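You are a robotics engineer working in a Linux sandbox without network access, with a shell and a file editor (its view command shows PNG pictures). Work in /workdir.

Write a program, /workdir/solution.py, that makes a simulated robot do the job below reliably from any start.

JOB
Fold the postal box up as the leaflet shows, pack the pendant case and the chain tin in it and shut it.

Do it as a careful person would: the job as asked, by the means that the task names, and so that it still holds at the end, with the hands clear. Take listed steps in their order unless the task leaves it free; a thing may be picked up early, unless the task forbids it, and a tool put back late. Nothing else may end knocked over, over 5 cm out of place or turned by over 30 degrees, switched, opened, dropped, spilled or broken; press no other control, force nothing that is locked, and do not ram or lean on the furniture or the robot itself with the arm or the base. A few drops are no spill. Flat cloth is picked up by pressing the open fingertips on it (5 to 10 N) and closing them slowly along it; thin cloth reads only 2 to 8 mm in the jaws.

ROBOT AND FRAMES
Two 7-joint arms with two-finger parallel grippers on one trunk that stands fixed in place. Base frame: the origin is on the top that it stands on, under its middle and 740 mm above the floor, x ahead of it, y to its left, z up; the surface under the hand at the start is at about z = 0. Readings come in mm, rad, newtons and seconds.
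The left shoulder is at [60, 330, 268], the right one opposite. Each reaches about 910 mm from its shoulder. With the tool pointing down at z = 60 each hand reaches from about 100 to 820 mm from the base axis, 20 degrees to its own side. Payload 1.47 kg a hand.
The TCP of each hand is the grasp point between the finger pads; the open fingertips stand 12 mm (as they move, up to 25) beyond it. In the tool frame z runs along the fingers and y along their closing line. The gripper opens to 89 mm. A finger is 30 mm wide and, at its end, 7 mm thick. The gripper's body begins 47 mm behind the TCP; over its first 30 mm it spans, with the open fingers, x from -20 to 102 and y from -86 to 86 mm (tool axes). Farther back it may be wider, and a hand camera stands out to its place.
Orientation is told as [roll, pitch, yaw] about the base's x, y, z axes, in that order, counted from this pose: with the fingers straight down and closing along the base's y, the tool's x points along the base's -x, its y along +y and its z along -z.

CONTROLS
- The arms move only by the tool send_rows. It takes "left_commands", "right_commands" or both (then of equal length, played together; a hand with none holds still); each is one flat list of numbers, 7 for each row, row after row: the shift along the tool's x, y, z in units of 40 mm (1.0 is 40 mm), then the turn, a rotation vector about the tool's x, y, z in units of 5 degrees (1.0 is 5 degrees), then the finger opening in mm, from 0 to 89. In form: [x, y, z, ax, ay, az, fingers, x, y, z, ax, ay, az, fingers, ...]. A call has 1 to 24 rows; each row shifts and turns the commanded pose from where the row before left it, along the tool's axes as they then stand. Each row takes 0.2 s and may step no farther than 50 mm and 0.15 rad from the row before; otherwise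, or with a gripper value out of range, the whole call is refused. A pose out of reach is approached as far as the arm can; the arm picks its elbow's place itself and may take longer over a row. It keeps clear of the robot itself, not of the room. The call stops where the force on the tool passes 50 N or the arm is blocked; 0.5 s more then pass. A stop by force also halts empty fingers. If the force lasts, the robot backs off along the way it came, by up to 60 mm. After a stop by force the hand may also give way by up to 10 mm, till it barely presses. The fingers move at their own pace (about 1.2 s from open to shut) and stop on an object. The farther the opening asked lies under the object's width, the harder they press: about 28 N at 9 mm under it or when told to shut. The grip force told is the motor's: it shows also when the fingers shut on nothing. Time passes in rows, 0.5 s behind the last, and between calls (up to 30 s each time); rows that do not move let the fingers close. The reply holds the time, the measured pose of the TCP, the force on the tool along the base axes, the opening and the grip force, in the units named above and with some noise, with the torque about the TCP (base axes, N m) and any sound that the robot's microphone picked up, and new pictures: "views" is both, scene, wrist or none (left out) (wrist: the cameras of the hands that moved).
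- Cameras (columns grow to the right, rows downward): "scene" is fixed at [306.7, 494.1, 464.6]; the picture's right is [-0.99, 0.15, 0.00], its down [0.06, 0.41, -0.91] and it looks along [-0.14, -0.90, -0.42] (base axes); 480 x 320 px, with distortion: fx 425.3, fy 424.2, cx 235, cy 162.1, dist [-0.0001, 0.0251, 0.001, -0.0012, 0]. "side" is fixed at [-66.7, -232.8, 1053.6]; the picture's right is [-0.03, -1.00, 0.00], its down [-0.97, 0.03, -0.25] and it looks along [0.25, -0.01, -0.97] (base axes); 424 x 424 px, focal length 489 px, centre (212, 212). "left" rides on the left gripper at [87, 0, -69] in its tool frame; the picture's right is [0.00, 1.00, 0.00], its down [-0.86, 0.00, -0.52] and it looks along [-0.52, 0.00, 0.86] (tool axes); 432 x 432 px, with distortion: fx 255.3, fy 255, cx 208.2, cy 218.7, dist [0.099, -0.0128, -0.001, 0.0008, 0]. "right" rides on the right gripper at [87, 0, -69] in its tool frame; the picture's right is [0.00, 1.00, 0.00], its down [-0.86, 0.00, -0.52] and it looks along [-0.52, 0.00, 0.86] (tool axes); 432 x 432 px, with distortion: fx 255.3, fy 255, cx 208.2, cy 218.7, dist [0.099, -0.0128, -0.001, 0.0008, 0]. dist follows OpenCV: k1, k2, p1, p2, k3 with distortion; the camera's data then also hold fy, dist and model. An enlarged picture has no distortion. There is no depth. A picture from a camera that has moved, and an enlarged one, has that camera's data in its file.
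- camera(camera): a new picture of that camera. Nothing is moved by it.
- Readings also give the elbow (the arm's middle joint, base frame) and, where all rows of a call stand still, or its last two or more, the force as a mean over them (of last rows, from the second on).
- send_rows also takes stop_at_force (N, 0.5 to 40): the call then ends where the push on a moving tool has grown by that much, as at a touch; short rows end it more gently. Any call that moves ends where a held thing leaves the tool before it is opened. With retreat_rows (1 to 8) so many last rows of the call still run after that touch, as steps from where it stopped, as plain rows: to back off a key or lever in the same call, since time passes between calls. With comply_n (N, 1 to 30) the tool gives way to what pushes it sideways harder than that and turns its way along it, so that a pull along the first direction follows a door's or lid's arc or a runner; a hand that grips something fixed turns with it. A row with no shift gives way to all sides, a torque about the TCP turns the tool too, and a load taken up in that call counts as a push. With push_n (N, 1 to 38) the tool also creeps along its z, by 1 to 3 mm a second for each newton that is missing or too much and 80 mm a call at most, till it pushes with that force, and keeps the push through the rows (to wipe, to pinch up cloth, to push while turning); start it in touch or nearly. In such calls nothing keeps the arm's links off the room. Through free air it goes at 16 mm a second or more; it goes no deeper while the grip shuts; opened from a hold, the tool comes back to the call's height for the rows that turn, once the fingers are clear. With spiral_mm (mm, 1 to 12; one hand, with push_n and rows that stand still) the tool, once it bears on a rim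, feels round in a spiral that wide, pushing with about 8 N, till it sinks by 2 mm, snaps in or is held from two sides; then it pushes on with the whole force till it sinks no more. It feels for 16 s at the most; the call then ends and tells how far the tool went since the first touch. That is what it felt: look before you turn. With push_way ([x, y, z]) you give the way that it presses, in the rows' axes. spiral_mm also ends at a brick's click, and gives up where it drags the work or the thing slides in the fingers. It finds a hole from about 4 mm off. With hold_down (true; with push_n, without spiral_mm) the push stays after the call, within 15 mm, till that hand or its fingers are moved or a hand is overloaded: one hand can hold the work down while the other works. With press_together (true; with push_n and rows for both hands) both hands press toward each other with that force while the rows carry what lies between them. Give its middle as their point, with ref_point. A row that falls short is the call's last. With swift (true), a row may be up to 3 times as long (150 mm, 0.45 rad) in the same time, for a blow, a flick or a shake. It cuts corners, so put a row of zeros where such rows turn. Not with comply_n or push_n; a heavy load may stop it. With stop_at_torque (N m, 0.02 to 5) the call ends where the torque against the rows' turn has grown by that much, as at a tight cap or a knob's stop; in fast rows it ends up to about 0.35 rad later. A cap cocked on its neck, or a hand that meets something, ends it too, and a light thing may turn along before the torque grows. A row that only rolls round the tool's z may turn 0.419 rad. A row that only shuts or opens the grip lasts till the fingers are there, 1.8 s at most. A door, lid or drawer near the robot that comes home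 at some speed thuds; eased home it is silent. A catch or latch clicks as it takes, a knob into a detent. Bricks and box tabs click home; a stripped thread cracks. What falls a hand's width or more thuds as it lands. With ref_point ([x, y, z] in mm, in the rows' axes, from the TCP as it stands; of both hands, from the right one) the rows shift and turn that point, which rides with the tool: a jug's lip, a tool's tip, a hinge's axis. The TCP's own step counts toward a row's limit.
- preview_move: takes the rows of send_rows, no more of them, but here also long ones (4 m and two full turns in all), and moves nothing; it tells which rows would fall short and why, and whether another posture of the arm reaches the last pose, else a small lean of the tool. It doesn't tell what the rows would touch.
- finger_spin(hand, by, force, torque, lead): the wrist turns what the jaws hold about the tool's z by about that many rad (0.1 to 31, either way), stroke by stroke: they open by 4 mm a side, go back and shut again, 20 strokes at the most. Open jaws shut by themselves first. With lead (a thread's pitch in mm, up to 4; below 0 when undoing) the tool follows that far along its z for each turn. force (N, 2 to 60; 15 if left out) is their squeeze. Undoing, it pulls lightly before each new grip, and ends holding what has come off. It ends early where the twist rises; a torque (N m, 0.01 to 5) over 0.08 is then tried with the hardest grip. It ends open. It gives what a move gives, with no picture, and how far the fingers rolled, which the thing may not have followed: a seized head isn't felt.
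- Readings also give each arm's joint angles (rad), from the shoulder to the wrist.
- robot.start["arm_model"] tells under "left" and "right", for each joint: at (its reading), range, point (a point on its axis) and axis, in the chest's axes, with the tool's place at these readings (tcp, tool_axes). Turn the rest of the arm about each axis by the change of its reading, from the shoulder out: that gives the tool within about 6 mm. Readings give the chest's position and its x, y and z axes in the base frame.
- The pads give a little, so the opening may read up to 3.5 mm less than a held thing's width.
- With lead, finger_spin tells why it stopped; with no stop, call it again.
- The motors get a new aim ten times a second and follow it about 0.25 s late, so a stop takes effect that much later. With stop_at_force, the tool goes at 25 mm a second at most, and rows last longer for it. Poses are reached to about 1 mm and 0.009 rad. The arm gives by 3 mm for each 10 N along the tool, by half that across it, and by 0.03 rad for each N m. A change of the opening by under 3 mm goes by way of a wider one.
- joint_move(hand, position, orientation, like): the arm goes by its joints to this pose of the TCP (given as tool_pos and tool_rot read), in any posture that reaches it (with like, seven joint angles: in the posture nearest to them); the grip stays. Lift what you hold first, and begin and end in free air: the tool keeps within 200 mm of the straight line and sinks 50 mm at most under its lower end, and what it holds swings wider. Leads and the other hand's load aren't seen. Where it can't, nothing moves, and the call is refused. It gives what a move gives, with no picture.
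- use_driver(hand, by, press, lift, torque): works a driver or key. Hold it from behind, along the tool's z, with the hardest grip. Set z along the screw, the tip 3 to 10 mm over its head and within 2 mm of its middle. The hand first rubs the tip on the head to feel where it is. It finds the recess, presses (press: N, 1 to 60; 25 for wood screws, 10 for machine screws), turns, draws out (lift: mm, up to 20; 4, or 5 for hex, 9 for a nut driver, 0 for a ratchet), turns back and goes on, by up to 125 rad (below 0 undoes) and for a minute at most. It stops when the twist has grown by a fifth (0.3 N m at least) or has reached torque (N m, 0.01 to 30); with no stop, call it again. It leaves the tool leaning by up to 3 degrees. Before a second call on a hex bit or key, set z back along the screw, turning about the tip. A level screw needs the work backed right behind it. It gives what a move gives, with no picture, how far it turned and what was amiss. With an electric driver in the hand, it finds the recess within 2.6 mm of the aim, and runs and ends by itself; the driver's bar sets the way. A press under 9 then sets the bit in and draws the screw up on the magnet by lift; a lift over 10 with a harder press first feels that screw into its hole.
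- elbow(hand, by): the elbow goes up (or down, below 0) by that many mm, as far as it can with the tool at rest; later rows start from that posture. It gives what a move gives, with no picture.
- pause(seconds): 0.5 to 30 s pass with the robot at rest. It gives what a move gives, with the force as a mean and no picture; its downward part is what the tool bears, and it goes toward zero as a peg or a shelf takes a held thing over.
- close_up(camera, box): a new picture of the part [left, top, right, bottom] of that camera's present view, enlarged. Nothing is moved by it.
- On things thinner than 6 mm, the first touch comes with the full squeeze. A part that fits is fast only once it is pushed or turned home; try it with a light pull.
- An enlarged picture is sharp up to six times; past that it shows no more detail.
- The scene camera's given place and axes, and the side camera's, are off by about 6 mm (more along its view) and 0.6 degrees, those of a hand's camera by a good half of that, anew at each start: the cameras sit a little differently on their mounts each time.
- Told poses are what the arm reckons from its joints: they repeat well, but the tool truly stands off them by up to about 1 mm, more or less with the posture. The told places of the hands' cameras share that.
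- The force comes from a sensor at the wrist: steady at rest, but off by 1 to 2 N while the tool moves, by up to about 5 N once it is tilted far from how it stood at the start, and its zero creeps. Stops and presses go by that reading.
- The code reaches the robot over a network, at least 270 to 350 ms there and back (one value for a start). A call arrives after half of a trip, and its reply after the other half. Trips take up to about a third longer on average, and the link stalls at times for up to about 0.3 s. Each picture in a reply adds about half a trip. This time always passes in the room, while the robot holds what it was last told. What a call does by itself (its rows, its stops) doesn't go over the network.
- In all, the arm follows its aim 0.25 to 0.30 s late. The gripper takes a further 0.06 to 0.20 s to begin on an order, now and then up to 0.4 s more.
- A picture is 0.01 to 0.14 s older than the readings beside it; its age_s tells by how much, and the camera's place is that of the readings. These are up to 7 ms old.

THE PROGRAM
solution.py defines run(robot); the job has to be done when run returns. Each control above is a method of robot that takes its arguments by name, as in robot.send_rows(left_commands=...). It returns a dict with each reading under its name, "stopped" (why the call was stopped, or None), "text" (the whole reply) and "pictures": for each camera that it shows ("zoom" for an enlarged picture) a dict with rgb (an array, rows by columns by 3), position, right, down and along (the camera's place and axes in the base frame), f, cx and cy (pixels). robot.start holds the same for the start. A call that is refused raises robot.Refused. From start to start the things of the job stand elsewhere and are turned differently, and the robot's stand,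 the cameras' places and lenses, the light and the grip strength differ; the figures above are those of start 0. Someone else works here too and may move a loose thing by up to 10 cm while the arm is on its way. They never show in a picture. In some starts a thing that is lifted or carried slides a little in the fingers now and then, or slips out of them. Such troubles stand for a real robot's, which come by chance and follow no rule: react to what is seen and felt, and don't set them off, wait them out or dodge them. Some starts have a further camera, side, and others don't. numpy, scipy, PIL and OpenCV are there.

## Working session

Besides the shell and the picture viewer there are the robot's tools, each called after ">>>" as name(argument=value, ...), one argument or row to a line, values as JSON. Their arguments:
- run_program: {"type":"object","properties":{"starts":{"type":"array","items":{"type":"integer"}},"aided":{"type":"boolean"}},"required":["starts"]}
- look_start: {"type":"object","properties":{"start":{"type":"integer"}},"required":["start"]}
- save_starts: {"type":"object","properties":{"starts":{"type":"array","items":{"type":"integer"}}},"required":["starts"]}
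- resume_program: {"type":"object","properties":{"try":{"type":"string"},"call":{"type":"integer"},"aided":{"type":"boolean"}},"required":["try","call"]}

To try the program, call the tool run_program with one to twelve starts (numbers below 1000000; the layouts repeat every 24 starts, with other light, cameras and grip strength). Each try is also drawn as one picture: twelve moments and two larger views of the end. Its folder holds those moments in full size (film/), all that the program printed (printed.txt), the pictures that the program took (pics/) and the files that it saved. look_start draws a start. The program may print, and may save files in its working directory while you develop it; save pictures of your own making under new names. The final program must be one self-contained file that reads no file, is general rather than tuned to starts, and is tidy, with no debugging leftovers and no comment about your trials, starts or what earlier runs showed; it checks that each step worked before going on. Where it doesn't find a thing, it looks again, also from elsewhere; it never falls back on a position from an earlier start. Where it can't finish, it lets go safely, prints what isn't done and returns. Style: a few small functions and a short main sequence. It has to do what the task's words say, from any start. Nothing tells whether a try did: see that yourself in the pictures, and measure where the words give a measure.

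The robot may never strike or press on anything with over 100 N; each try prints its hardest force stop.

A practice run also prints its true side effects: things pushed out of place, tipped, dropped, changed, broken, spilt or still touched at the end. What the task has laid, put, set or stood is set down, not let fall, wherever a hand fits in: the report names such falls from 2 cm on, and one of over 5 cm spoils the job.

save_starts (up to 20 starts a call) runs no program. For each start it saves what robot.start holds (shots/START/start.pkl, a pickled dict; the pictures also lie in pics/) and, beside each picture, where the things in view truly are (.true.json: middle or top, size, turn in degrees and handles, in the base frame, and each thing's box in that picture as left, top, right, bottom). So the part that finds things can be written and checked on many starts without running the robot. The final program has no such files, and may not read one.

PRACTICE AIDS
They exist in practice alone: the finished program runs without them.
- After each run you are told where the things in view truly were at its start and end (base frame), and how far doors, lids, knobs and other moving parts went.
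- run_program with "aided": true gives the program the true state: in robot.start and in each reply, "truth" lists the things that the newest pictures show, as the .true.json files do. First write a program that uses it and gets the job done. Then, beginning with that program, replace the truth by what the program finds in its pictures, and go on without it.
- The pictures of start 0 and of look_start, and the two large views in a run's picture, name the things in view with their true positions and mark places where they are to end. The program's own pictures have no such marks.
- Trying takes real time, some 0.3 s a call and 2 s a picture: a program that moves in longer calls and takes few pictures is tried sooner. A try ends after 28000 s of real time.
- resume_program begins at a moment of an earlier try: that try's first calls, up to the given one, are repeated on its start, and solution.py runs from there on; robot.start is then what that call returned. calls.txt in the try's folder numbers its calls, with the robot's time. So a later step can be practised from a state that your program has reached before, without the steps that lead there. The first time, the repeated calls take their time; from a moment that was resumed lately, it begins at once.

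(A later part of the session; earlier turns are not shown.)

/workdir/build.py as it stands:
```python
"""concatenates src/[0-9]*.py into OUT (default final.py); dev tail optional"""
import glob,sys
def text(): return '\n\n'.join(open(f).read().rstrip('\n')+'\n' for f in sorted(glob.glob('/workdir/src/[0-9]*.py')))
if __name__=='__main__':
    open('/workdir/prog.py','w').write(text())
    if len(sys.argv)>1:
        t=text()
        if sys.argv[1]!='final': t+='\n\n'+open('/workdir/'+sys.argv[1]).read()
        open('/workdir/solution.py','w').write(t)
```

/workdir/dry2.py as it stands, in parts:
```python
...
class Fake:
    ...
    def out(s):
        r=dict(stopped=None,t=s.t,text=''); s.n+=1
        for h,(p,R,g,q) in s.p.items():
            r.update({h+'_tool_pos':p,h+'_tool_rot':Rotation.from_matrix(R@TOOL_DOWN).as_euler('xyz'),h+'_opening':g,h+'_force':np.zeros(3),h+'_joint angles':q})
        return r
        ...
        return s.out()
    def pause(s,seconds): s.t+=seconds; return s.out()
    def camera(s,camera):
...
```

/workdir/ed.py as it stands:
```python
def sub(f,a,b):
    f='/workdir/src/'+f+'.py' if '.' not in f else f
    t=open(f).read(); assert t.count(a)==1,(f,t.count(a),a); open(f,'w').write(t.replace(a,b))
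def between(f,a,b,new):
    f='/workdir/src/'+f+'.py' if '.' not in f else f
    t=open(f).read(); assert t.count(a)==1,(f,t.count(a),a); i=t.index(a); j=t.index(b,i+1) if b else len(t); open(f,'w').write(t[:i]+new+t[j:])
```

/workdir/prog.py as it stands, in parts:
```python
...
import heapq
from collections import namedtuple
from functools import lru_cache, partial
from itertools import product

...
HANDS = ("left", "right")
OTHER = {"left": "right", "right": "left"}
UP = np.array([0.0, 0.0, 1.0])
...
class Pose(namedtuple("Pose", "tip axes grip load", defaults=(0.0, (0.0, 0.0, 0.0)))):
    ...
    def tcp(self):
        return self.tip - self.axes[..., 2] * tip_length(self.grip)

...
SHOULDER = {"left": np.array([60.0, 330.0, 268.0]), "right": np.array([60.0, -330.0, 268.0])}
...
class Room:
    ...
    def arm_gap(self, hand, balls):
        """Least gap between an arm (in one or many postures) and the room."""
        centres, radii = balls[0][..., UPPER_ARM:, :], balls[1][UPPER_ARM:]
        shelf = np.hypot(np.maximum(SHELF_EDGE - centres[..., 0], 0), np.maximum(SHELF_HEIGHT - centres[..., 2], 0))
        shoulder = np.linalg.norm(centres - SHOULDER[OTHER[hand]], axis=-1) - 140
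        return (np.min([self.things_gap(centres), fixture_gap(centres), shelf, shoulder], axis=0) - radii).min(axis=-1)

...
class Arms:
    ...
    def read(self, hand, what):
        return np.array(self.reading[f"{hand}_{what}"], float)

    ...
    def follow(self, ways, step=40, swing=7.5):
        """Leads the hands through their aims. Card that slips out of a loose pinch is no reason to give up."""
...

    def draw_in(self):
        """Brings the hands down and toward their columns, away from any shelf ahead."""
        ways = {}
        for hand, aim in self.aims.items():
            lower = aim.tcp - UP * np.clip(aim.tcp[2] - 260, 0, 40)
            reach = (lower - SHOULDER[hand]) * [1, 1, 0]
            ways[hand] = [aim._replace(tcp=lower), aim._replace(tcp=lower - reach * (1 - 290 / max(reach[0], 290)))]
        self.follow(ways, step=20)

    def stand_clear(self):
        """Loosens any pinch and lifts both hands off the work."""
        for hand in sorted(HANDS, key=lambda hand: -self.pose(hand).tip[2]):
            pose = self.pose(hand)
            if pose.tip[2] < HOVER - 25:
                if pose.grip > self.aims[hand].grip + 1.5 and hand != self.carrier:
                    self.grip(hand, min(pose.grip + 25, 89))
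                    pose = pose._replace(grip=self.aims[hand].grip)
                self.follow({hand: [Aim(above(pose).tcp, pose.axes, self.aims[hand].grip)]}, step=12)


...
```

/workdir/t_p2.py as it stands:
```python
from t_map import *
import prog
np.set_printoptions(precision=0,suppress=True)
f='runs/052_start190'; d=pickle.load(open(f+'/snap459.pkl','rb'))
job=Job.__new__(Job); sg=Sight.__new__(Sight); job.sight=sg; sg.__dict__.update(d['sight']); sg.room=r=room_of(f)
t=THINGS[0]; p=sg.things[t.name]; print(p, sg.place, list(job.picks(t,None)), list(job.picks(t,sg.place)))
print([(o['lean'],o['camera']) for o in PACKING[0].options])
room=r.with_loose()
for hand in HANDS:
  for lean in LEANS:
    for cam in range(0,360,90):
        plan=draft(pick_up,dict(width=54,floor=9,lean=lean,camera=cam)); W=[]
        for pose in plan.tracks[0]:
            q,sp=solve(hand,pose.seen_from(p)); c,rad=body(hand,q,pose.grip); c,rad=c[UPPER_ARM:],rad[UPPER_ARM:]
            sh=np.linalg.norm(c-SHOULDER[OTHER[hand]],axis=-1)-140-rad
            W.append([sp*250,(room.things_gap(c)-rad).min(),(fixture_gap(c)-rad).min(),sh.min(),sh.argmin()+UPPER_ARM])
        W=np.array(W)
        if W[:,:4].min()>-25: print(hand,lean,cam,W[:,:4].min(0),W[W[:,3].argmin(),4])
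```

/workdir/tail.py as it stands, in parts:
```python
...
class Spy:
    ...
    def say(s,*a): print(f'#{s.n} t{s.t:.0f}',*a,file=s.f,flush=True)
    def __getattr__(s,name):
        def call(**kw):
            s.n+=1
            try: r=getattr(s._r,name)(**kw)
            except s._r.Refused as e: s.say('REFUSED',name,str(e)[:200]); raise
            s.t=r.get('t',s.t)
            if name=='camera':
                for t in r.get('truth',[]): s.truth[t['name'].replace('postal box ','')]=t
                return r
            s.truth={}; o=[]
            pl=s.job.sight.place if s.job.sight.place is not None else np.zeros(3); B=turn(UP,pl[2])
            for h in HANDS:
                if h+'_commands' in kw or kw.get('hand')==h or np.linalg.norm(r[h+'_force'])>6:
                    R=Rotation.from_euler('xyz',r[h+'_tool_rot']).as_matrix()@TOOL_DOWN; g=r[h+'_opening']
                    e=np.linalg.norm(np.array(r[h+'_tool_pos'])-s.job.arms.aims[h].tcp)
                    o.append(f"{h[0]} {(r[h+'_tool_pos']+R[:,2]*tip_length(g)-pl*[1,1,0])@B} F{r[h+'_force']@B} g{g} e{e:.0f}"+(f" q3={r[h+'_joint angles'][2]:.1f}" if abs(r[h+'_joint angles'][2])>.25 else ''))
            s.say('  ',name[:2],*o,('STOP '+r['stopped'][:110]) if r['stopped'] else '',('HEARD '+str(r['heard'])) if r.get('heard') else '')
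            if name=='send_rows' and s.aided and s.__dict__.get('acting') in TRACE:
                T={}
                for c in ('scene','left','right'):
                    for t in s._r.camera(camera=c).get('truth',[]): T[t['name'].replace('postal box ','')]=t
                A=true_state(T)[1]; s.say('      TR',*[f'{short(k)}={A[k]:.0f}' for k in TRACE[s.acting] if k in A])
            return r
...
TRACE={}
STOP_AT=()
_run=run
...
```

```bash
cd /workdir && cp -r src src_052 && cat > e1.py <<'E'
from ed import *
between('7_drive','    def draw_in(self):','    def stand_clear','''    def draw_in(self):
        """Brings the hands down and in, away from any shelf ahead, and the elbows up, away from any wall beside."""
        self.follow({hand: [aim._replace(tcp=aim.tcp - UP * np.clip(aim.tcp[2] - 260, 0, 40))]
                     for hand, aim in self.aims.items()}, step=20)
        ways = {}
        for hand in HANDS:
            if abs(self.read(hand, "joint angles")[2]) > 0.3:
                with suppress(Upset):
                    self.call("elbow", hand=hand, by=150)
            aim = self.aims[hand]
            reach = (aim.tcp - SHOULDER[hand]) * [1, 1, 0]
            ways[hand] = [aim._replace(tcp=aim.tcp - reach * (1 - 290 / max(reach[0], 290)))]
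        self.follow(ways, step=20)

''')
sub('1_arm','from collections import namedtuple\n','from collections import namedtuple\nfrom contextlib import suppress\n')
sub('4_room','''        shoulder = np.linalg.norm(centres - SHOULDER[OTHER[hand]], axis=-1) - 140
''','''        shoulder = np.linalg.norm(centres - SHOULDER[OTHER[hand]], axis=-1) - np.where(radii > 35, 140, 115)
''')
sub('dry2.py','    def pause(s,seconds)','    def elbow(s,hand,by): return s.out()\n    def pause(s,seconds)')
sub('tail.py','''            s.truth={}; o=[]
''','''            s.truth={}; o=[]
            if name=='elbow': s.say('ELBOW',r[kw['hand']+'_elbow'],r[kw['hand']+'_joint angles'],r['text'][:200].replace('\\n',' '))
''')
E
python3 e1.py && python3 build.py && OMP_NUM_THREADS=1 python3 t_p2.py
```

```text
[  80. -148.   81.] [ 213.  114. 1403.] [('left', -28)] [('left', -28)]
[(0, 0), (0, 180), (-15, 0), (-15, 180), (12, 0), (12, 180), (-28, 0), (-28, 180), (20, 0), (26, 0)]
left 0 0 [-23. 210.  12. -13.] 33.0
left 0 90 [ 78. 177.  33.  -5.] 26.0
left 0 270 [ 78. 216.  33.  -5.] 25.0
left -15 90 [104. 205.  39.  -4.] 26.0
left -15 270 [ 53. 179.  -5.  -2.] 25.0
left 12 0 [ -3. 211.  -3.  11.] 33.0
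left 12 90 [ 59. 158.   2.  -3.] 26.0
left 12 270 [ 99. 229.  39.  -5.] 25.0
left -28 90 [121. 202.  41.   0.] 26.0
left 20 90 [ 44. 146. -14.  -1.] 26.0
left 20 270 [114. 225.  40.  -3.] 25.0
left 26 90 [ 32. 132. -24.   2.] 26.0
left 26 270 [125. 206.  40.  -1.] 25.0
right 12 0 [  7. -16.  -3. 213.] 35.0
right -28 90 [  1. -16.  25. 278.] 25.0
right 20 0 [ 23.  32.  -7. 205.] 18.0
right 26 0 [ 35.  64.  -9. 180.] 18.0
```

```bash
cd /workdir && sed -i 's/-140-rad/-np.where(rad>35,140,115)-rad/' t_p2.py && OMP_NUM_THREADS=1 python3 t_p2.py; cat src/6_plan.py | sed -n 1,140p
```

```text
[  80. -148.   81.] [ 213.  114. 1403.] [('left', -28)] [('left', -28)]
[(0, 0), (0, 180), (-15, 0), (-15, 180), (12, 0), (12, 180), (-28, 0), (-28, 180), (20, 0), (26, 0)]
left 0 0 [-23. 210.  12.  -0.] 18.0
left 0 90 [ 78. 177.  33.  -0.] 18.0
left 0 270 [ 78. 216.  33.  -0.] 18.0
left -15 90 [104. 205.  39.   4.] 32.0
left -15 180 [-23. 215.  -2. -14.] 35.0
left -15 270 [ 53. 179.  -5.   8.] 32.0
left 12 0 [ -3. 211.  -3.  30.] 31.0
left 12 90 [ 59. 158.   2.   6.] 32.0
left 12 270 [ 99. 229.  39.   3.] 32.0
left -28 90 [121. 202.  41.  13.] 31.0
left 20 90 [ 44. 146. -14.  12.] 32.0
left 20 270 [114. 225.  40.   7.] 32.0
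left 26 90 [ 32. 132. -24.  17.] 31.0
left 26 270 [125. 206.  40.  12.] 32.0
right 12 0 [  7. -16.  -3. 238.] 35.0
right -28 90 [  1. -16.  25. 303.] 25.0
right 20 0 [ 23.  32.  -7. 205.] 18.0
right 26 0 [ 35.  64.  -9. 180.] 18.0
# ---------------------------------------------------------------- planning

FLOOR_SPOTS = [(50, -40, 0), (-50, -40, 0), (50, 95, 0), (-50, 95, 0)]


class Sketch:
    """Stands in for a hand and notes the poses that a step would take it through."""

    def __init__(self):
        self.poses, self.company, self.partner = [], [], None

    def move(self, poses, partner=(), **_):
        for hand, way in ((self, poses), (self.partner, partner)):
            for pose in way:
                hand.poses.append(pose)
                hand.company.append(max(len(hand.partner.poses) - 1, 0))

    def lower(self, pose):
        self.move([pose])

    def grip(self, opening):
        self.move([self.poses[-1].opened(opening)])

    def width(self):
        return self.poses[-1].grip

    def feel(self):
        return self.poses[-1].tip, np.asarray(self.poses[-1].load)

    def press(self, load, **_):
        return np.zeros(3)

    def ignore(self, *_):
        pass

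    tare = wait = clasp = check_width = check_resistance = check_free = ignore


def thin_out(poses):
    """A few poses that span them all, and for each pose the number of the nearest of those."""
    balls = np.array([hand_at(pose)[0] for pose in poses])
    apart = np.linalg.norm(balls[:, None] - balls, axis=-1).max(axis=-1)
    kept = [int(apart.max(axis=1).argmax())]
    while apart[kept].min(axis=0).max() > 22:
        kept.append(int(apart[kept].min(axis=0).argmax()))
    return [poses[k] for k in kept], apart[kept].argmin(axis=0)


Draft = namedtuple("Draft", "option firsts tracks pairs loaded entry holder hand_gap")


def draft(act, option):
    """What one way of doing a step asks of the working hand and of the aiding one."""
    work, aid = Sketch(), Sketch()
    work.partner, aid.partner = aid, work
    act(work, aid, **option)
    used = [hand for hand in (work, aid) if hand.poses]
    tracks, nearest = zip(*(thin_out(hand.poses) for hand in used))
    pairs = set()
    if aid.poses:
        pairs = set(enumerate(work.company)) | {(i, j) for j, i in enumerate(aid.company)}
    hand_gap = min((gaps_between(hand_at(work.poses[i]), hand_at(aid.poses[j])).min() for i, j in pairs), default=99)
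    loaded = [pose.tip for hand in used for pose in hand.poses if pose.load[2] > 10]
    holder = [hand_at(pose) for pose in aid.poses if pose.load[2] > 10 and pose.tip[2] < 20]
    entry = [hand_at(pose.moved(UP * height)) for pose in aid.poses[:3] for height in (0, 15, 30) if holder]
    return Draft(option, [hand.poses[0] for hand in used], tracks, {(nearest[0][i], nearest[1][j]) for i, j in pairs},
                 loaded, entry, holder, hand_gap)


DRAFTS = {}


def drafts(step):
    key = step.name, repr(step.options)
    if key not in DRAFTS:
        DRAFTS[key] = [d for d in (draft(step.act, option) for option in step.options) if d.hand_gap > 8]
    return DRAFTS[key]


def track_slack(room, hand, track, places, least):
    """For each place of the box, how many mm a hand has to spare all along a track."""
    slack = np.full(len(places), 99.0)
    for pose in track:
        live = np.flatnonzero(slack >= least)
        joints, spare = solve(hand, pose.seen_from(places[live]))
        slack[live] = np.minimum(slack[live], spare * 250)
        fits = slack[live] >= least
        gap = room.arm_gap(hand, body(hand, joints[fits], pose.grip))
        slack[live[fits]] = np.minimum(slack[live[fits]], gap)
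    return slack


def track_bodies(hand, track, places):
    return [body(hand, solve(hand, pose.seen_from(places))[0], pose.grip) for pose in track]


def arms_gap(plan, hand, places):
    """Least gap between the two arms during a step; the hands' own gap is settled in the draft."""
    work, aid = (track_bodies(h, track, places) for h, track in zip((hand, OTHER[hand]), plan.tracks))
    least = np.full(len(places), 99.0)
    for i, j in plan.pairs:
        gaps = gaps_between(work[i], aid[j])
        gaps[:, ARM_PARTS:, ARM_PARTS:] = 99
        least = np.minimum(least, gaps.min(axis=(1, 2)))
    return least


def fitting(step, angles):
    """The drafts of a step whose holding hand has room between the walls, or else the most; the walls give a little."""
    before, during = walls(angles), walls({**angles, **step.passing})

    def gap(hands, rim):
        return min((gaps_between(balls, rim).min(initial=0) for balls in hands), default=0)

    gaps = [min(gap(plan.entry, before), gap(plan.holder, during)) for plan in drafts(step)]
    return [plan for plan, own in zip(drafts(step), gaps) if own > min(-4, max(gaps) - 1.5)]


def kind(step, option, hand):
    """What ways of doing a step have in common if they differ in the camera's heading alone."""
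    return step.name, hand, repr({**option, "camera": None})


def step_slack(room, step, angles, places, least, enough, barred=()):
    """For each place of the box, the slack of the best way to do a step there, and that way."""
    best, ways, known = np.full(len(places), -99.0), [None] * len(places), {}
    room_slack = np.where(room.box_gap(places, {**angles, **step.result}) >= 2, 99.0, -99.0)
    if step.passing:
        room_slack[room.box_gap(places, {**angles, **step.passing}) < 2] = -99
    if step.sequel:
        room_slack = np.minimum(room_slack, step_slack(room, step.sequel, angles, places, least, enough)[0])
    for plan, hand in product(fitting(step, angles), HANDS):
        if kind(step, plan.option, hand) in barred:
            continue
        slack = np.minimum(room_slack, room.bearing(places, plan.loaded or [(0, 0, 0)]) - 24 * bool(plan.holder))
        for h, track in zip((hand, OTHER[hand]), plan.tracks):
            key = h, b"".join(pose.tip.tobytes() + pose.axes.tobytes() for pose in track)
            values = known.setdefault(key, np.full(len(places), np.nan))
            new = np.isnan(values) & (slack >= least) & (best < enough)
            if new.any():
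```

```bash
cd /workdir && for d in runs/0[3-5]*_start*; do n=${d##*start}; n=${n%%_*}; if [ $((n%24)) = 22 ] && [ -f $d/log.txt ]; then echo $d; grep -A7 "ACT pick_up" $d/log.txt | cut -c1-200 | head -20; fi; done; sed -n 140,300p src/6_plan.py
```

```text
runs/038_start22
#373 t736 ACT pick_up {} left {'width': 49, 'floor': np.float64(9.0), 'lean': 0, 'camera': 30}
#374 t738    se l [-137.4 -130.2  114.8] F[ 0.1 -0.3 -0.3] g72.9 e1  
#375 t740    se l [-136.4 -130.    41.9] F[-0.1 -0.4  0.2] g72.9 e0  
#376 t742    se l [-136.5 -130.1   17.9] F[-0.2 -0.4 -0.1] g72.9 e0  
#377 t743    se l [-136.4 -130.    21.7] F[-0.1 -0.1 -0.3] g72.9 e1  
#378 t745    se l [-136.4 -130.    16.2] F[ 0.1 -0.1  0. ] g48.0 e1  
#379 t747    se l [-136.4 -130.2   80. ] F[-0.3 -0.4 -0.5] g48.0 e0  
#380 t749    jo l [-37.8   2.5  85. ] F[-0.  -0.2 -0.5] g48.0 e1  
--
#395 t770 ACT pick_up {} left {'width': 54, 'floor': np.float64(9.0), 'lean': -15, 'camera': 90}
#396 t773    se l [-222.1  -95.3  114.6] F[-0.1 -0.3 -0.3] g77.6 e0  
#397 t774    se l [-222.   -95.8   46.2] F[-0.4 -0.3 -0.3] g77.6 e1  
#398 t776    se l [-222.3  -95.    22. ] F[-0.4 -0.3 -0.2] g77.6 e0  
#399 t778    se l [-222.3  -95.    25.3] F[-0.3 -0.3 -0.3] g77.6 e0  
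#400 t780    se l [-223.5  -94.5   20.3] F[-0.3 -0.3 -0.1] g56.9 e0  
#401 t782    se l [-223.8  -94.7   81.3] F[-0.1 -0.2 -0.5] g56.9 e1  
#402 t787    jo l [-88.8 147.7 253. ] F[-0.1 -0.2 -0.5] g56.9 e0  
runs/052_start190
#442 t906 ACT pick_up {} right {'width': 49, 'floor': np.float64(9.0), 'lean': -28, 'camera': 300}
#443 t908    se r [ 146.3 -255.3  114.8] F[ 0.1 -0.5  0.2] g73.3 e0  
#444 t909    se r [ 146.9 -256.3   48.1] F[-0.1 -0.3  0.5] g73.3 e1  
#445 t911    se r [ 146.2 -255.6   24.3] F[ 0.1 -0.4  0.6] g73.3 e1  
#446 t912    se r [ 146.5 -255.8   27. ] F[ 0.3 -0.2  0.4] g73.3 e0  
#447 t915    se r [ 148.8 -256.6   22.3] F[ 0.2 -0.4  0.3] g47.6 e0  
#448 t916    se r [ 148.7 -256.8   80.1] F[ 0.  -0.5 -0.2] g47.6 e1  
#449 t922    jo r [-37.9   2.1 215.3] F[ 0.3 -0.1 -0.4] g47.6 e332  
            if new.any():
                values[new] = track_slack(room, h, track, places[new], least)
            slack = np.minimum(slack, np.nan_to_num(values, nan=-99))
        better = np.flatnonzero((slack >= least) & (slack > best + 2) & (best < enough))
        if plan.pairs and len(better):
            slack[better] = np.minimum(slack[better], arms_gap(plan, hand, places[better]))
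        for k in better[slack[better] > best[better] + 2]:
            best[k], ways[k] = slack[k], (plan, hand)
    return best, ways


class Handle(namedtuple("Handle", "act hand pose")):
    """A way to take hold of the box and move it."""

    @property
    def kind(self):
        return self.hand, *self.pose.tip[:2].round(), *self.pose.axes[:, 2].round(1)


# The flat blank's middle and its radius of friction, and spots on its right edge with their outward headings.
BLANK_MIDDLE, BLANK_RADIUS = np.array([0, 48, 0]), 144
EDGE_SPOTS = (125, 202, 0), (71.5, 277, 15.7), (136, -88, 0), (83, -155, 0), (110, -127, -90)


def handles(angles):
    """The ways to move the open box: by a pinch on a wall that stands, or else by a fingertip pressed on the blank."""
    spots = [((86.5 * side, 0, 30), 90) for side, name in SIDE_NAME.items() if 70 < angles.get(f"{name} side", 0) < 110]
    if min(angles.get("front wall", 0), angles.get("inner wall", 0)) > 80:
        spots.append(((0, -68.2, 28), 0))
    poses = [Pose(np.array(spot), tool(camera + flip, lean, camera + flip))
             for (spot, camera), flip, lean in product(spots, (0, 180), (0, 18, -18))]
    if poses:
        return [Handle(slide, hand, pose) for pose, hand in product(poses, HANDS)]
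    spots = (0, 0), (0, 190), (0, 97), (0, -50), (0, -105), (65, 0), (-65, 0)
    poses = [on_card(spot, tool(camera, lean, camera)) for spot, camera, lean in product(spots, (0, 90, 180, 270), (0, 22))]
    return [Handle(drag, hand, pose) for pose, hand in product(poses, HANDS)]


def turning(room, place, angle, barred):
    """The handle with the most room that turns the flat blank by this angle, and the places on the way; or None."""
    best, most = None, 8
    for (x, y, out), side in product(EDGE_SPOTS, (1, -1)):
        spot, out = np.array([side * x, y, 0]), 90 + side * (out - 90)
        lever = (spot - BLANK_MIDDLE) @ heading(out + 90)
        pivot = BLANK_MIDDLE - heading(out + 90) * BLANK_RADIUS ** 2 / lever
        yaws = place[2] + np.linspace(0, angle, abs(angle) // 5 + 2)
        places = to_base(place, pivot[None]) - turn(UP, yaws) @ pivot + UP * yaws[:, None]
        gap = min(room.box_gap(places, {}).min(), room.bearing(places, FLOOR_SPOTS + [spot]).min(), 25)
        for hand, flip, lean in product(HANDS, (0, 180), (0, 20, -20)) if lever * angle > 0 else ():
            pose = on_card(spot + PAD * heading(out), tool(out + flip, lean, out + 90), 0)
            slack = min(gap, track_slack(room, hand, [pose, above(pose)], places, 0).min()) - abs(lean) / 5
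            if slack > most and Handle(nudge, hand, pose).kind not in barred:
                best, most = (Handle(nudge, hand, pose), places), slack
    return best


class Roads:
    """The cheapest ways to slide the box from its place to every other place on a lattice."""

    def __init__(self, room, place, angles, least, barred=()):
        self.handles = [handle for handle in handles(angles) if handle.kind not in barred] or handles(angles)
        self.turns = turns = self.handles[0].act is slide
        pitch = 20 if turns else 10
        axes = [p + pitch * np.arange(min(np.ceil((low - p) / pitch), 0) - 1, max((high - p) // pitch, 0) + 2)
                for p, low, high in ((place[0], 60, 520), (place[1], -560, 560))]
        lattice = np.stack(np.meshgrid(*axes, place[2] + 7.5 * np.arange(48 if turns else 1), indexing="ij"), -1)
        box_gap = self.box_gaps(room, lattice, angles, place)
        number = np.where(box_gap > -99, np.cumsum(box_gap > -99).reshape(box_gap.shape) - 1, -1)
        self.places, box_gap = lattice[number >= 0], box_gap[number >= 0]
        overhang = np.clip(-room.bearing(self.places, np.vstack(shape(angles)[0])), 0, 100)
        count, links = len(self.places), list(self.neighbours(number, pitch))
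        starts, ends, lengths = (np.concatenate(part) for part in zip(*links))
        rows, columns, costs = [], [], []
        for layer, handle in enumerate(self.handles, 1):
            track = [handle.pose.opened(45 * turns), above(handle.pose.opened(45 * turns))]
            slack = track_slack(room, handle.hand, track, self.places, least)
            if not turns:
                slack = np.minimum(slack, room.bearing(self.places, [handle.pose.tip]) - 20)
            toll = 1 + overhang / 100 + np.clip(35 - box_gap, 0, 35) ** 2 / 70 + np.clip(20 - slack, 0, 20) / 10
            open_, held = (slack[starts] >= least) & (slack[ends] >= least), np.flatnonzero(slack >= least)
            rows += [starts[open_] + layer * count, held]
            columns += [ends[open_] + layer * count, held + layer * count]
            taking_hold = 120 + 100 * (handle.pose.axes[2, 2] > -0.99)
            costs += [(lengths * (toll[starts] + toll[ends]) / 2)[open_], np.full(len(held), taking_hold)]
        size = count * (len(self.handles) + 1)
        graph = sparse.csr_matrix((np.concatenate(costs), (np.concatenate(rows), np.concatenate(columns))), (size, size))
        here = np.linalg.norm(self.places - place, axis=1).argmin()
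        cost, self.before = dijkstra(graph, directed=False, indices=here, return_predecessors=True)
        self.cost, self.box_gap = cost[:count], box_gap

    @staticmethod
    def box_gaps(room, lattice, angles, place):
        """The box's gap at each place of the lattice; -99 where it may not be."""
        places = lattice.reshape(-1, 3)
        gaps = np.full(len(places), -99.0)
        live = room.bearing(places, FLOOR_SPOTS) >= min(5, room.bearing(place, FLOOR_SPOTS) - 1)
        least = np.minimum(6, room.box_gap(place, angles) - 1 + np.linalg.norm(places[:, :2] - place[:2], axis=1) / 20)
        live[live] = room.things_gap(to_base(places[live], np.vstack(shape(angles)[0])[::3])).min(axis=1) >= least[live]
        for part in np.array_split(np.flatnonzero(live), 20):
            gaps[part] = room.box_gap(places[part], angles)
        gaps = np.where(gaps >= least, gaps, -99).reshape(lattice.shape[:3])
        gaps[[0, -1]], gaps[:, [0, -1]] = -99, -99
        return gaps

    @staticmethod
    def neighbours(number, pitch):
        for move in product((-1, 0, 1), (-1, 0, 1), (-1, 0, 1) if number.shape[2] > 1 else (0,)):
            if move > (0, 0, 0):
                beside = np.roll(number, move, axis=(0, 1, 2))
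                both = (number >= 0) & (beside >= 0)
                yield number[both], beside[both], np.full(both.sum(), np.linalg.norm(np.multiply(move, (pitch, pitch, 22))))

    def apart(self, places, target):
        """How far places are from a target, in what the handles can make good."""
        turned = (places[..., 2] - target[2] + 180) % 360 - 180
        return np.hypot(np.linalg.norm((places - target)[..., :2], axis=-1), 2 * turned * self.turns)

    def legs(self, goal):
        """The way to one place, as handles with the places that each takes the box through."""
        chain = [goal]
        while self.before[chain[-1]] >= 0:
            chain.append(self.before[chain[-1]])
        legs, last = [], 0
        for layer, index in (divmod(node, len(self.places)) for node in chain[::-1]):
            if layer and not last:
                legs.append((self.handles[layer - 1], []))
            if layer:
                legs[-1][1].append(self.places[index])
            last = layer
        return legs


def dead_end(room, stage, angles, place):
    """Whether the box, folded as far as it can be at this place, is shut off from the rest of its stage."""
    rest = [step for step in stage if step_slack(room, step, angles, place[None], 3, 3)[0][0] < 3]
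    for step in stage:
        angles = angles if step in rest else {**angles, **step.result}
    return bool(rest) and next(best_places(room, Roads(room, place, angles, 3), [rest], angles, 3, ()), None) is None


def best_places(room, roads, stages, angles, least, barred):
    """The numbers of reachable places, well apart, for the next step; first those that serve most of the coming steps."""
    live = np.flatnonzero(np.isfinite(roads.cost) & (roads.cost > 0) & (roads.box_gap >= min(least, 10)))
    slack, served = np.full(len(roads.places), 25.0), np.zeros(len(roads.places))
    for stage in stages:
        if len(live) > 4000:
            live = live[np.linspace(0, len(live) - 1, 4000).astype(int)]
        slacks = np.array([step_slack(room, step, angles, roads.places[live], least, 25, barred)[0] for step in stage])
        count = (slacks >= least).sum(axis=0)
        slack[live] = np.minimum(slack[live], np.where(slacks >= least, slacks, 99).min(axis=0))
        served[live] += count
        live = live[count == len(stage)]
        if not len(live):
            break
        for step in stage:
            angles = {**angles, **step.result}
    live, price = np.flatnonzero(served), roads.cost - 30 * slack - 1e6 * served
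    while len(live):
        goal = live[np.argmin(price[live])]
        yield goal
        live = live[roads.apart(roads.places[live], roads.places[goal]) > (40 if roads.turns else 100)]
```

```bash
cd /workdir && sed -i 's/^STOP_AT=()/STOP_AT=tuple(x.name for x in STAGES[0])/' tail.py && python3 build.py tail.py && (OMP_NUM_THREADS=1 OPENBLAS_NUM_THREADS=1 nohup python3 dry2.py -v 22 21 2 13 > o_dry.txt 2>&1 &) ; echo ok
```

```text
ok
```

>>> run_program(
  starts=[175,100,12,7],
  aided=true,
)

```text
start 175: the program ran to its end; ended at 36 s after 22 calls; force stops 0; side effects: none; picture: runs/054_start175/film.png
truly, at the start (base frame, mm): postal box middle [186.0, 140.0, 2.0], turned -54.0 degrees; pendant case middle [184.0, -195.0, 19.0], turned -168.0 degrees; postal box inside top [187.0, 141.0, 3.0], turned -54.0 degrees; chain tin middle [163.0, -103.0, 18.0], turned -168.0 degrees; postal box leaflet middle [601.0, 235.0, 133.0], turned -94.0 degrees; postal box lid middle [338.0, 252.0, 2.0], turned to 0.0 degrees (shut 90.0, open 0.0); postal box lid flap middle [409.0, 304.0, 2.0], turned to 0.0 degrees (shut 90.0, open 0.0); postal box right lid wing middle [401.0, 173.0, 2.0], turned to 0.0 degrees (shut 90.0, open 0.0); postal box left lid wing middle [281.0, 335.0, 2.0], turned to 0.0 degrees (shut 90.0, open 0.0); postal box back wall middle [264.0, 198.0, 2.0], turned to -0.0 degrees (shut 90.0, open 0.0); postal box right back ear middle [330.0, 107.0, 2.0], turned to 0.0 degrees (shut 90.0, open 0.0); order board middle [174.0, -149.0, 5.0], turned -168.0 degrees; postal box right side middle [253.0, 50.0, 2.0], turned to -0.0 degrees (shut 90.0, open 0.0); postal box left back ear middle [197.0, 287.0, 2.0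], turned to 0.0 degrees (shut 90.0, open 0.0); postal box right front ear middle [174.0, -8.0, 2.0], turned to -0.0 degrees (shut 90.0, open 0.0); postal box left side middle [119.0, 230.0, 2.0], turned to -0.0 degrees (shut 90.0, open 0.0)
truly, at the end (base frame, mm): postal box middle [186.0, 140.0, 2.0], turned -54.0 degrees; pendant case middle [184.0, -195.0, 19.0], turned -168.0 degrees; postal box inside top [187.0, 141.0, 3.0], turned -54.0 degrees; chain tin middle [163.0, -103.0, 18.0], turned -168.0 degrees; postal box lid middle [338.0, 252.0, 2.0], turned to 0.0 degrees (shut 90.0, open 0.0); postal box back wall middle [264.0, 198.0, 2.0], turned to -0.0 degrees (shut 90.0, open 0.0); postal box right lid wing middle [401.0, 173.0, 2.0], turned to 0.0 degrees (shut 90.0, open 0.0); postal box left lid wing middle [281.0, 335.0, 2.0], turned to 0.0 degrees (shut 90.0, open 0.0); postal box lid flap middle [409.0, 304.0, 2.0], turned to 0.0 degrees (shut 90.0, open 0.0); postal box right back ear middle [330.0, 107.0, 2.0], turned to 0.0 degrees (shut 90.0, open 0.0); postal box left back ear middle [197.0, 287.0, 2.0], turned to 0.0 degrees (shut 90.0, open 0.0); order board middle [174.0, -149.0, 5.0], turned -168.0 degrees; postal box leaflet middle [601.0, 235.0, 133.0], turned -94.0 degrees; postal box right side middle [253.0, 50.0, 2.0], turned to -0.0 degrees (shut 90.0, open 0.0); postal box left side middle [119.0, 230.0, 2.0], turned to -0.0 degrees (shut 90.0, open 0.0); postal box front wall middle [108.0, 82.0, 2.0], turned to -0.0 degrees (shut 90.0, open 0.0)
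truly, parts that move: postal box lid turns from 90 (shut) to 0 (open) degrees: 0 at the start, 0 to 0 on the way, 0 at the end; postal box lid flap turns from 90 (shut) to 0 (open) degrees: 0 at the start, 0 to 0 on the way, 0 at the end; postal box right lid wing turns from 90 (shut) to 0 (open) degrees: 0 at the start, 0 to 0 on the way, 0 at the end; postal box left lid wing turns from 90 (shut) to 0 (open) degrees: 0 at the start, 0 to 0 on the way, 0 at the end; postal box back wall turns from 90 (shut) to 0 (open) degrees: -0 at the start, -0 to -0 on the way, -0 at the end; postal box right back ear turns from 90 (shut) to 0 (open) degrees: 0 at the start, 0 to 0 on the way, 0 at the end; postal box right side turns from 90 (shut) to 0 (open) degrees: -0 at the start, -0 to -0 on the way, -0 at the end; postal box left back ear turns from 90 (shut) to 0 (open) degrees: 0 at the start, 0 to 0 on the way, 0 at the end
anew: stopped in row 5 (right hand): the arm was blocked (forearm on something outside); the commanded pose is now the measured one
giving up, dev stop; not done: right side, left side, right front ear, right back ear, left front ear, left back ear, front wall, inner wall, back wall, right wing, left wing, flap, pendant case, chain tin, lid, lid's edge

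start 100: the program ran to its end; ended at 33 s after 18 calls; force stops 0; side effects: none; picture: runs/054_start100/film.png
truly, at the start (base frame, mm): postal box middle [172.0, 146.0, 2.0], turned -87.0 degrees; pendant case middle [214.0, -80.0, 19.0], turned 68.0 degrees; postal box inside top [174.0, 146.0, 3.0], turned -87.0 degrees; chain tin middle [301.0, -115.0, 18.0], turned 68.0 degrees; postal box leaflet middle [595.0, 167.0, 133.0], turned -90.0 degrees; postal box left lid wing middle [359.0, 257.0, 2.0], turned to 0.0 degrees (shut 90.0, open 0.0); postal box lid flap middle [448.0, 161.0, 2.0], turned to 0.0 degrees (shut 90.0, open 0.0); postal box lid middle [361.0, 156.0, 2.0], turned to 0.0 degrees (shut 90.0, open 0.0); postal box left back ear middle [263.0, 263.0, 2.0], turned to 0.0 degrees (shut 90.0, open 0.0); order board middle [258.0, -97.0, 5.0], turned 68.0 degrees; postal box right lid wing middle [369.0, 55.0, 2.0], turned to 0.0 degrees (shut 90.0, open 0.0); postal box right back ear middle [274.0, 40.0, 2.0], turned to 0.0 degrees (shut 90.0, open 0.0); postal box back wall middle [269.0, 151.0, 2.0], turned to -0.0 degrees (shut 90.0, open 0.0); postal box right side middle [178.0, 34.0, 2.0], turned to -0.0 degrees (shut 90.0, open 0.0); postal box left side middle [166.0, 258.0, 2.0], turned to -0.0 degrees (shut 90.0, open 0.0)
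truly, at the end (base frame, mm): postal box middle [172.0, 146.0, 2.0], turned -87.0 degrees; pendant case middle [214.0, -80.0, 19.0], turned 68.0 degrees; postal box inside top [174.0, 146.0, 3.0], turned -87.0 degrees; chain tin middle [301.0, -115.0, 18.0], turned 68.0 degrees; postal box left lid wing middle [359.0, 257.0, 2.0], turned to 0.0 degrees (shut 90.0, open 0.0); postal box left back ear middle [263.0, 263.0, 2.0], turned to 0.0 degrees (shut 90.0, open 0.0); postal box back wall middle [269.0, 151.0, 2.0], turned to -0.0 degrees (shut 90.0, open 0.0); postal box lid middle [361.0, 156.0, 2.0], turned to 0.0 degrees (shut 90.0, open 0.0); order board middle [258.0, -97.0, 5.0], turned 68.0 degrees; postal box left side middle [166.0, 258.0, 2.0], turned to -0.0 degrees (shut 90.0, open 0.0); postal box lid flap middle [448.0, 161.0, 2.0], turned to 0.0 degrees (shut 90.0, open 0.0); postal box right lid wing middle [369.0, 55.0, 2.0], turned to 0.0 degrees (shut 90.0, open 0.0); postal box leaflet middle [595.0, 167.0, 133.0], turned -90.0 degrees; postal box right back ear middle [274.0, 40.0, 2.0], turned to 0.0 degrees (shut 90.0, open 0.0); postal box right side middle [178.0, 34.0, 2.0], turned to -0.0 degrees (shut 90.0, open 0.0); postal box left front ear middle [69.0, 253.0, 2.0], turned to -0.0 degrees (shut 90.0, open 0.0)
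truly, parts that move: postal box left lid wing turns from 90 (shut) to 0 (open) degrees: 0 at the start, 0 to 0 on the way, 0 at the end; postal box lid flap turns from 90 (shut) to 0 (open) degrees: 0 at the start, 0 to 0 on the way, 0 at the end; postal box lid turns from 90 (shut) to 0 (open) degrees: 0 at the start, 0 to 0 on the way, 0 at the end; postal box left back ear turns from 90 (shut) to 0 (open) degrees: 0 at the start, 0 to 0 on the way, 0 at the end; postal box right lid wing turns from 90 (shut) to 0 (open) degrees: 0 at the start, 0 to 0 on the way, 0 at the end; postal box right back ear turns from 90 (shut) to 0 (open) degrees: 0 at the start, 0 to 0 on the way, 0 at the end; postal box back wall turns from 90 (shut) to 0 (open) degrees: -0 at the start, -0 to -0 on the way, -0 at the end; postal box right side turns from 90 (shut) to 0 (open) degrees: -0 at the start, -0 to -0 on the way, -0 at the end
giving up, dev stop; not done: right side, left side, right front ear, right back ear, left front ear, left back ear, front wall, inner wall, back wall, right wing, left wing, flap, pendant case, chain tin, lid, lid's edge

start 12: the program ran to its end; ended at 30 s after 18 calls; force stops 0; side effects: none; picture: runs/054_start12/film.png
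truly, at the start (base frame, mm): postal box middle [132.0, 172.0, 2.0], turned -98.0 degrees; pendant case middle [241.0, -149.0, 19.0], turned -75.0 degrees; postal box inside top [134.0, 172.0, 3.0], turned -98.0 degrees; chain tin middle [150.0, -173.0, 18.0], turned -75.0 degrees; postal box left lid wing middle [337.0, 244.0, 2.0], turned to 0.0 degrees (shut 90.0, open 0.0); postal box leaflet middle [587.0, 235.0, 133.0], turned -84.0 degrees; postal box left back ear middle [244.0, 269.0, 2.0], turned to 0.0 degrees (shut 90.0, open 0.0); postal box right lid wing middle [308.0, 44.0, 2.0], turned to 0.0 degrees (shut 90.0, open 0.0); postal box lid middle [319.0, 145.0, 2.0], turned to 0.0 degrees (shut 90.0, open 0.0); postal box lid flap middle [406.0, 132.0, 2.0], turned to 0.0 degrees (shut 90.0, open 0.0); postal box back wall middle [228.0, 158.0, 2.0], turned to -0.0 degrees (shut 90.0, open 0.0); order board middle [195.0, -161.0, 5.0], turned -75.0 degrees; postal box left side middle [149.0, 283.0, 2.0], turned to -0.0 degrees (shut 90.0, open 0.0); postal box right back ear middle [211.0, 47.0, 2.0], turned to 0.0 degrees (shut 90.0, open 0.0)
truly, at the end (base frame, mm): postal box middle [132.0, 172.0, 2.0], turned -98.0 degrees; pendant case middle [241.0, -149.0, 19.0], turned -75.0 degrees; postal box inside top [134.0, 172.0, 3.0], turned -98.0 degrees; chain tin middle [150.0, -173.0, 18.0], turned -75.0 degrees; postal box left lid wing middle [337.0, 244.0, 2.0], turned to 0.0 degrees (shut 90.0, open 0.0); postal box left back ear middle [244.0, 269.0, 2.0], turned to 0.0 degrees (shut 90.0, open 0.0); postal box lid middle [319.0, 145.0, 2.0], turned to 0.0 degrees (shut 90.0, open 0.0); postal box back wall middle [228.0, 158.0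, 2.0], turned to -0.0 degrees (shut 90.0, open 0.0); order board middle [195.0, -161.0, 5.0], turned -75.0 degrees; postal box lid flap middle [406.0, 132.0, 2.0], turned to 0.0 degrees (shut 90.0, open 0.0); postal box leaflet middle [587.0, 235.0, 133.0], turned -84.0 degrees; postal box left side middle [149.0, 283.0, 2.0], turned to -0.0 degrees (shut 90.0, open 0.0); postal box right lid wing middle [308.0, 44.0, 2.0], turned to 0.0 degrees (shut 90.0, open 0.0); postal box right back ear middle [211.0, 47.0, 2.0], turned to 0.0 degrees (shut 90.0, open 0.0); postal box right side middle [116.0, 61.0, 2.0], turned to -0.0 degrees (shut 90.0, open 0.0); postal box front wall middle [36.0, 187.0, 2.0], turned to -0.0 degrees (shut 90.0, open 0.0)
truly, parts that move: postal box left lid wing turns from 90 (shut) to 0 (open) degrees: 0 at the start, 0 to 0 on the way, 0 at the end; postal box left back ear turns from 90 (shut) to 0 (open) degrees: 0 at the start, 0 to 0 on the way, 0 at the end; postal box right lid wing turns from 90 (shut) to 0 (open) degrees: 0 at the start, 0 to 0 on the way, 0 at the end; postal box lid turns from 90 (shut) to 0 (open) degrees: 0 at the start, 0 to 0 on the way, 0 at the end; postal box lid flap turns from 90 (shut) to 0 (open) degrees: 0 at the start, 0 to 0 on the way, 0 at the end; postal box back wall turns from 90 (shut) to 0 (open) degrees: -0 at the start, -0 to -0 on the way, -0 at the end; postal box left side turns from 90 (shut) to 0 (open) degrees: -0 at the start, -0 to -0 on the way, -0 at the end; postal box right back ear turns from 90 (shut) to 0 (open) degrees: 0 at the start, 0 to 0 on the way, 0 at the end
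giving up, dev stop; not done: right side, left side, right front ear, right back ear, left front ear, left back ear, front wall, inner wall, back wall, right wing, left wing, flap, pendant case, chain tin, lid, lid's edge

start 7: the program ran to its end; ended at 30 s after 18 calls; force stops 0; side effects: none; picture: runs/054_start7/film.png
truly, at the start (base frame, mm): postal box middle [186.0, 140.0, 2.0], turned -54.0 degrees; pendant case middle [184.0, -195.0, 19.0], turned -168.0 degrees; postal box inside top [188.0, 141.0, 3.0], turned -54.0 degrees; chain tin middle [163.0, -103.0, 18.0], turned -168.0 degrees; postal box leaflet middle [601.0, 235.0, 133.0], turned -94.0 degrees; postal box lid flap middle [409.0, 304.0, 2.0], turned to 0.0 degrees (shut 90.0, open 0.0); postal box right lid wing middle [401.0, 173.0, 2.0], turned to 0.0 degrees (shut 90.0, open 0.0); postal box lid middle [338.0, 252.0, 2.0], turned to 0.0 degrees (shut 90.0, open 0.0); postal box left lid wing middle [281.0, 335.0, 2.0], turned to 0.0 degrees (shut 90.0, open 0.0); postal box right back ear middle [331.0, 107.0, 2.0], turned to 0.0 degrees (shut 90.0, open 0.0); postal box right side middle [253.0, 49.0, 2.0], turned to -0.0 degrees (shut 90.0, open 0.0); postal box back wall middle [264.0, 197.0, 2.0], turned to -0.0 degrees (shut 90.0, open 0.0); order board middle [173.0, -149.0, 5.0], turned -168.0 degrees; postal box right front ear middle [174.0, -8.0, 2.0], turned to -0.0 degrees (shut 90.0, open 0.0); postal box left back ear middle [197.0, 287.0, 2.0], turned to 0.0 degrees (shut 90.0, open 0.0)
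truly, at the end (base frame, mm): postal box middle [186.0, 140.0, 2.0], turned -54.0 degrees; pendant case middle [184.0, -195.0, 19.0], turned -168.0 degrees; postal box inside top [188.0, 141.0, 3.0], turned -54.0 degrees; chain tin middle [163.0, -103.0, 18.0], turned -168.0 degrees; postal box lid middle [338.0, 252.0, 2.0], turned to 0.0 degrees (shut 90.0, open 0.0); postal box back wall middle [264.0, 197.0, 2.0], turned to -0.0 degrees (shut 90.0, open 0.0); postal box right lid wing middle [401.0, 173.0, 2.0], turned to 0.0 degrees (shut 90.0, open 0.0); postal box left lid wing middle [281.0, 335.0, 2.0], turned to 0.0 degrees (shut 90.0, open 0.0); postal box lid flap middle [409.0, 304.0, 2.0], turned to 0.0 degrees (shut 90.0, open 0.0); postal box right back ear middle [331.0, 107.0, 2.0], turned to 0.0 degrees (shut 90.0, open 0.0); postal box left back ear middle [197.0, 287.0, 2.0], turned to 0.0 degrees (shut 90.0, open 0.0); order board middle [173.0, -149.0, 5.0], turned -168.0 degrees; postal box leaflet middle [601.0, 235.0, 133.0], turned -94.0 degrees; postal box right side middle [253.0, 49.0, 2.0], turned to -0.0 degrees (shut 90.0, open 0.0); postal box left side middle [119.0, 230.0, 2.0], turned to -0.0 degrees (shut 90.0, open 0.0); postal box front wall middle [108.0, 82.0, 2.0], turned to -0.0 degrees (shut 90.0, open 0.0)
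truly, parts that move: postal box lid flap turns from 90 (shut) to 0 (open) degrees: 0 at the start, 0 to 0 on the way, 0 at the end; postal box right lid wing turns from 90 (shut) to 0 (open) degrees: 0 at the start, 0 to 0 on the way, 0 at the end; postal box lid turns from 90 (shut) to 0 (open) degrees: 0 at the start, 0 to 0 on the way, 0 at the end; postal box left lid wing turns from 90 (shut) to 0 (open) degrees: 0 at the start, 0 to 0 on the way, 0 at the end; postal box right back ear turns from 90 (shut) to 0 (open) degrees: 0 at the start, 0 to 0 on the way, 0 at the end; postal box right side turns from 90 (shut) to 0 (open) degrees: -0 at the start, -0 to -0 on the way, -0 at the end; postal box back wall turns from 90 (shut) to 0 (open) degrees: -0 at the start, -0 to -0 on the way, -0 at the end; postal box right front ear turns from 90 (shut) to 0 (open) degrees: -0 at the start, -0 to -0 on the way, -0 at the end
giving up, dev stop; not done: right side, left side, right front ear, right back ear, left front ear, left back ear, front wall, inner wall, back wall, right wing, left wing, flap, pendant case, chain tin, lid, lid's edge
```

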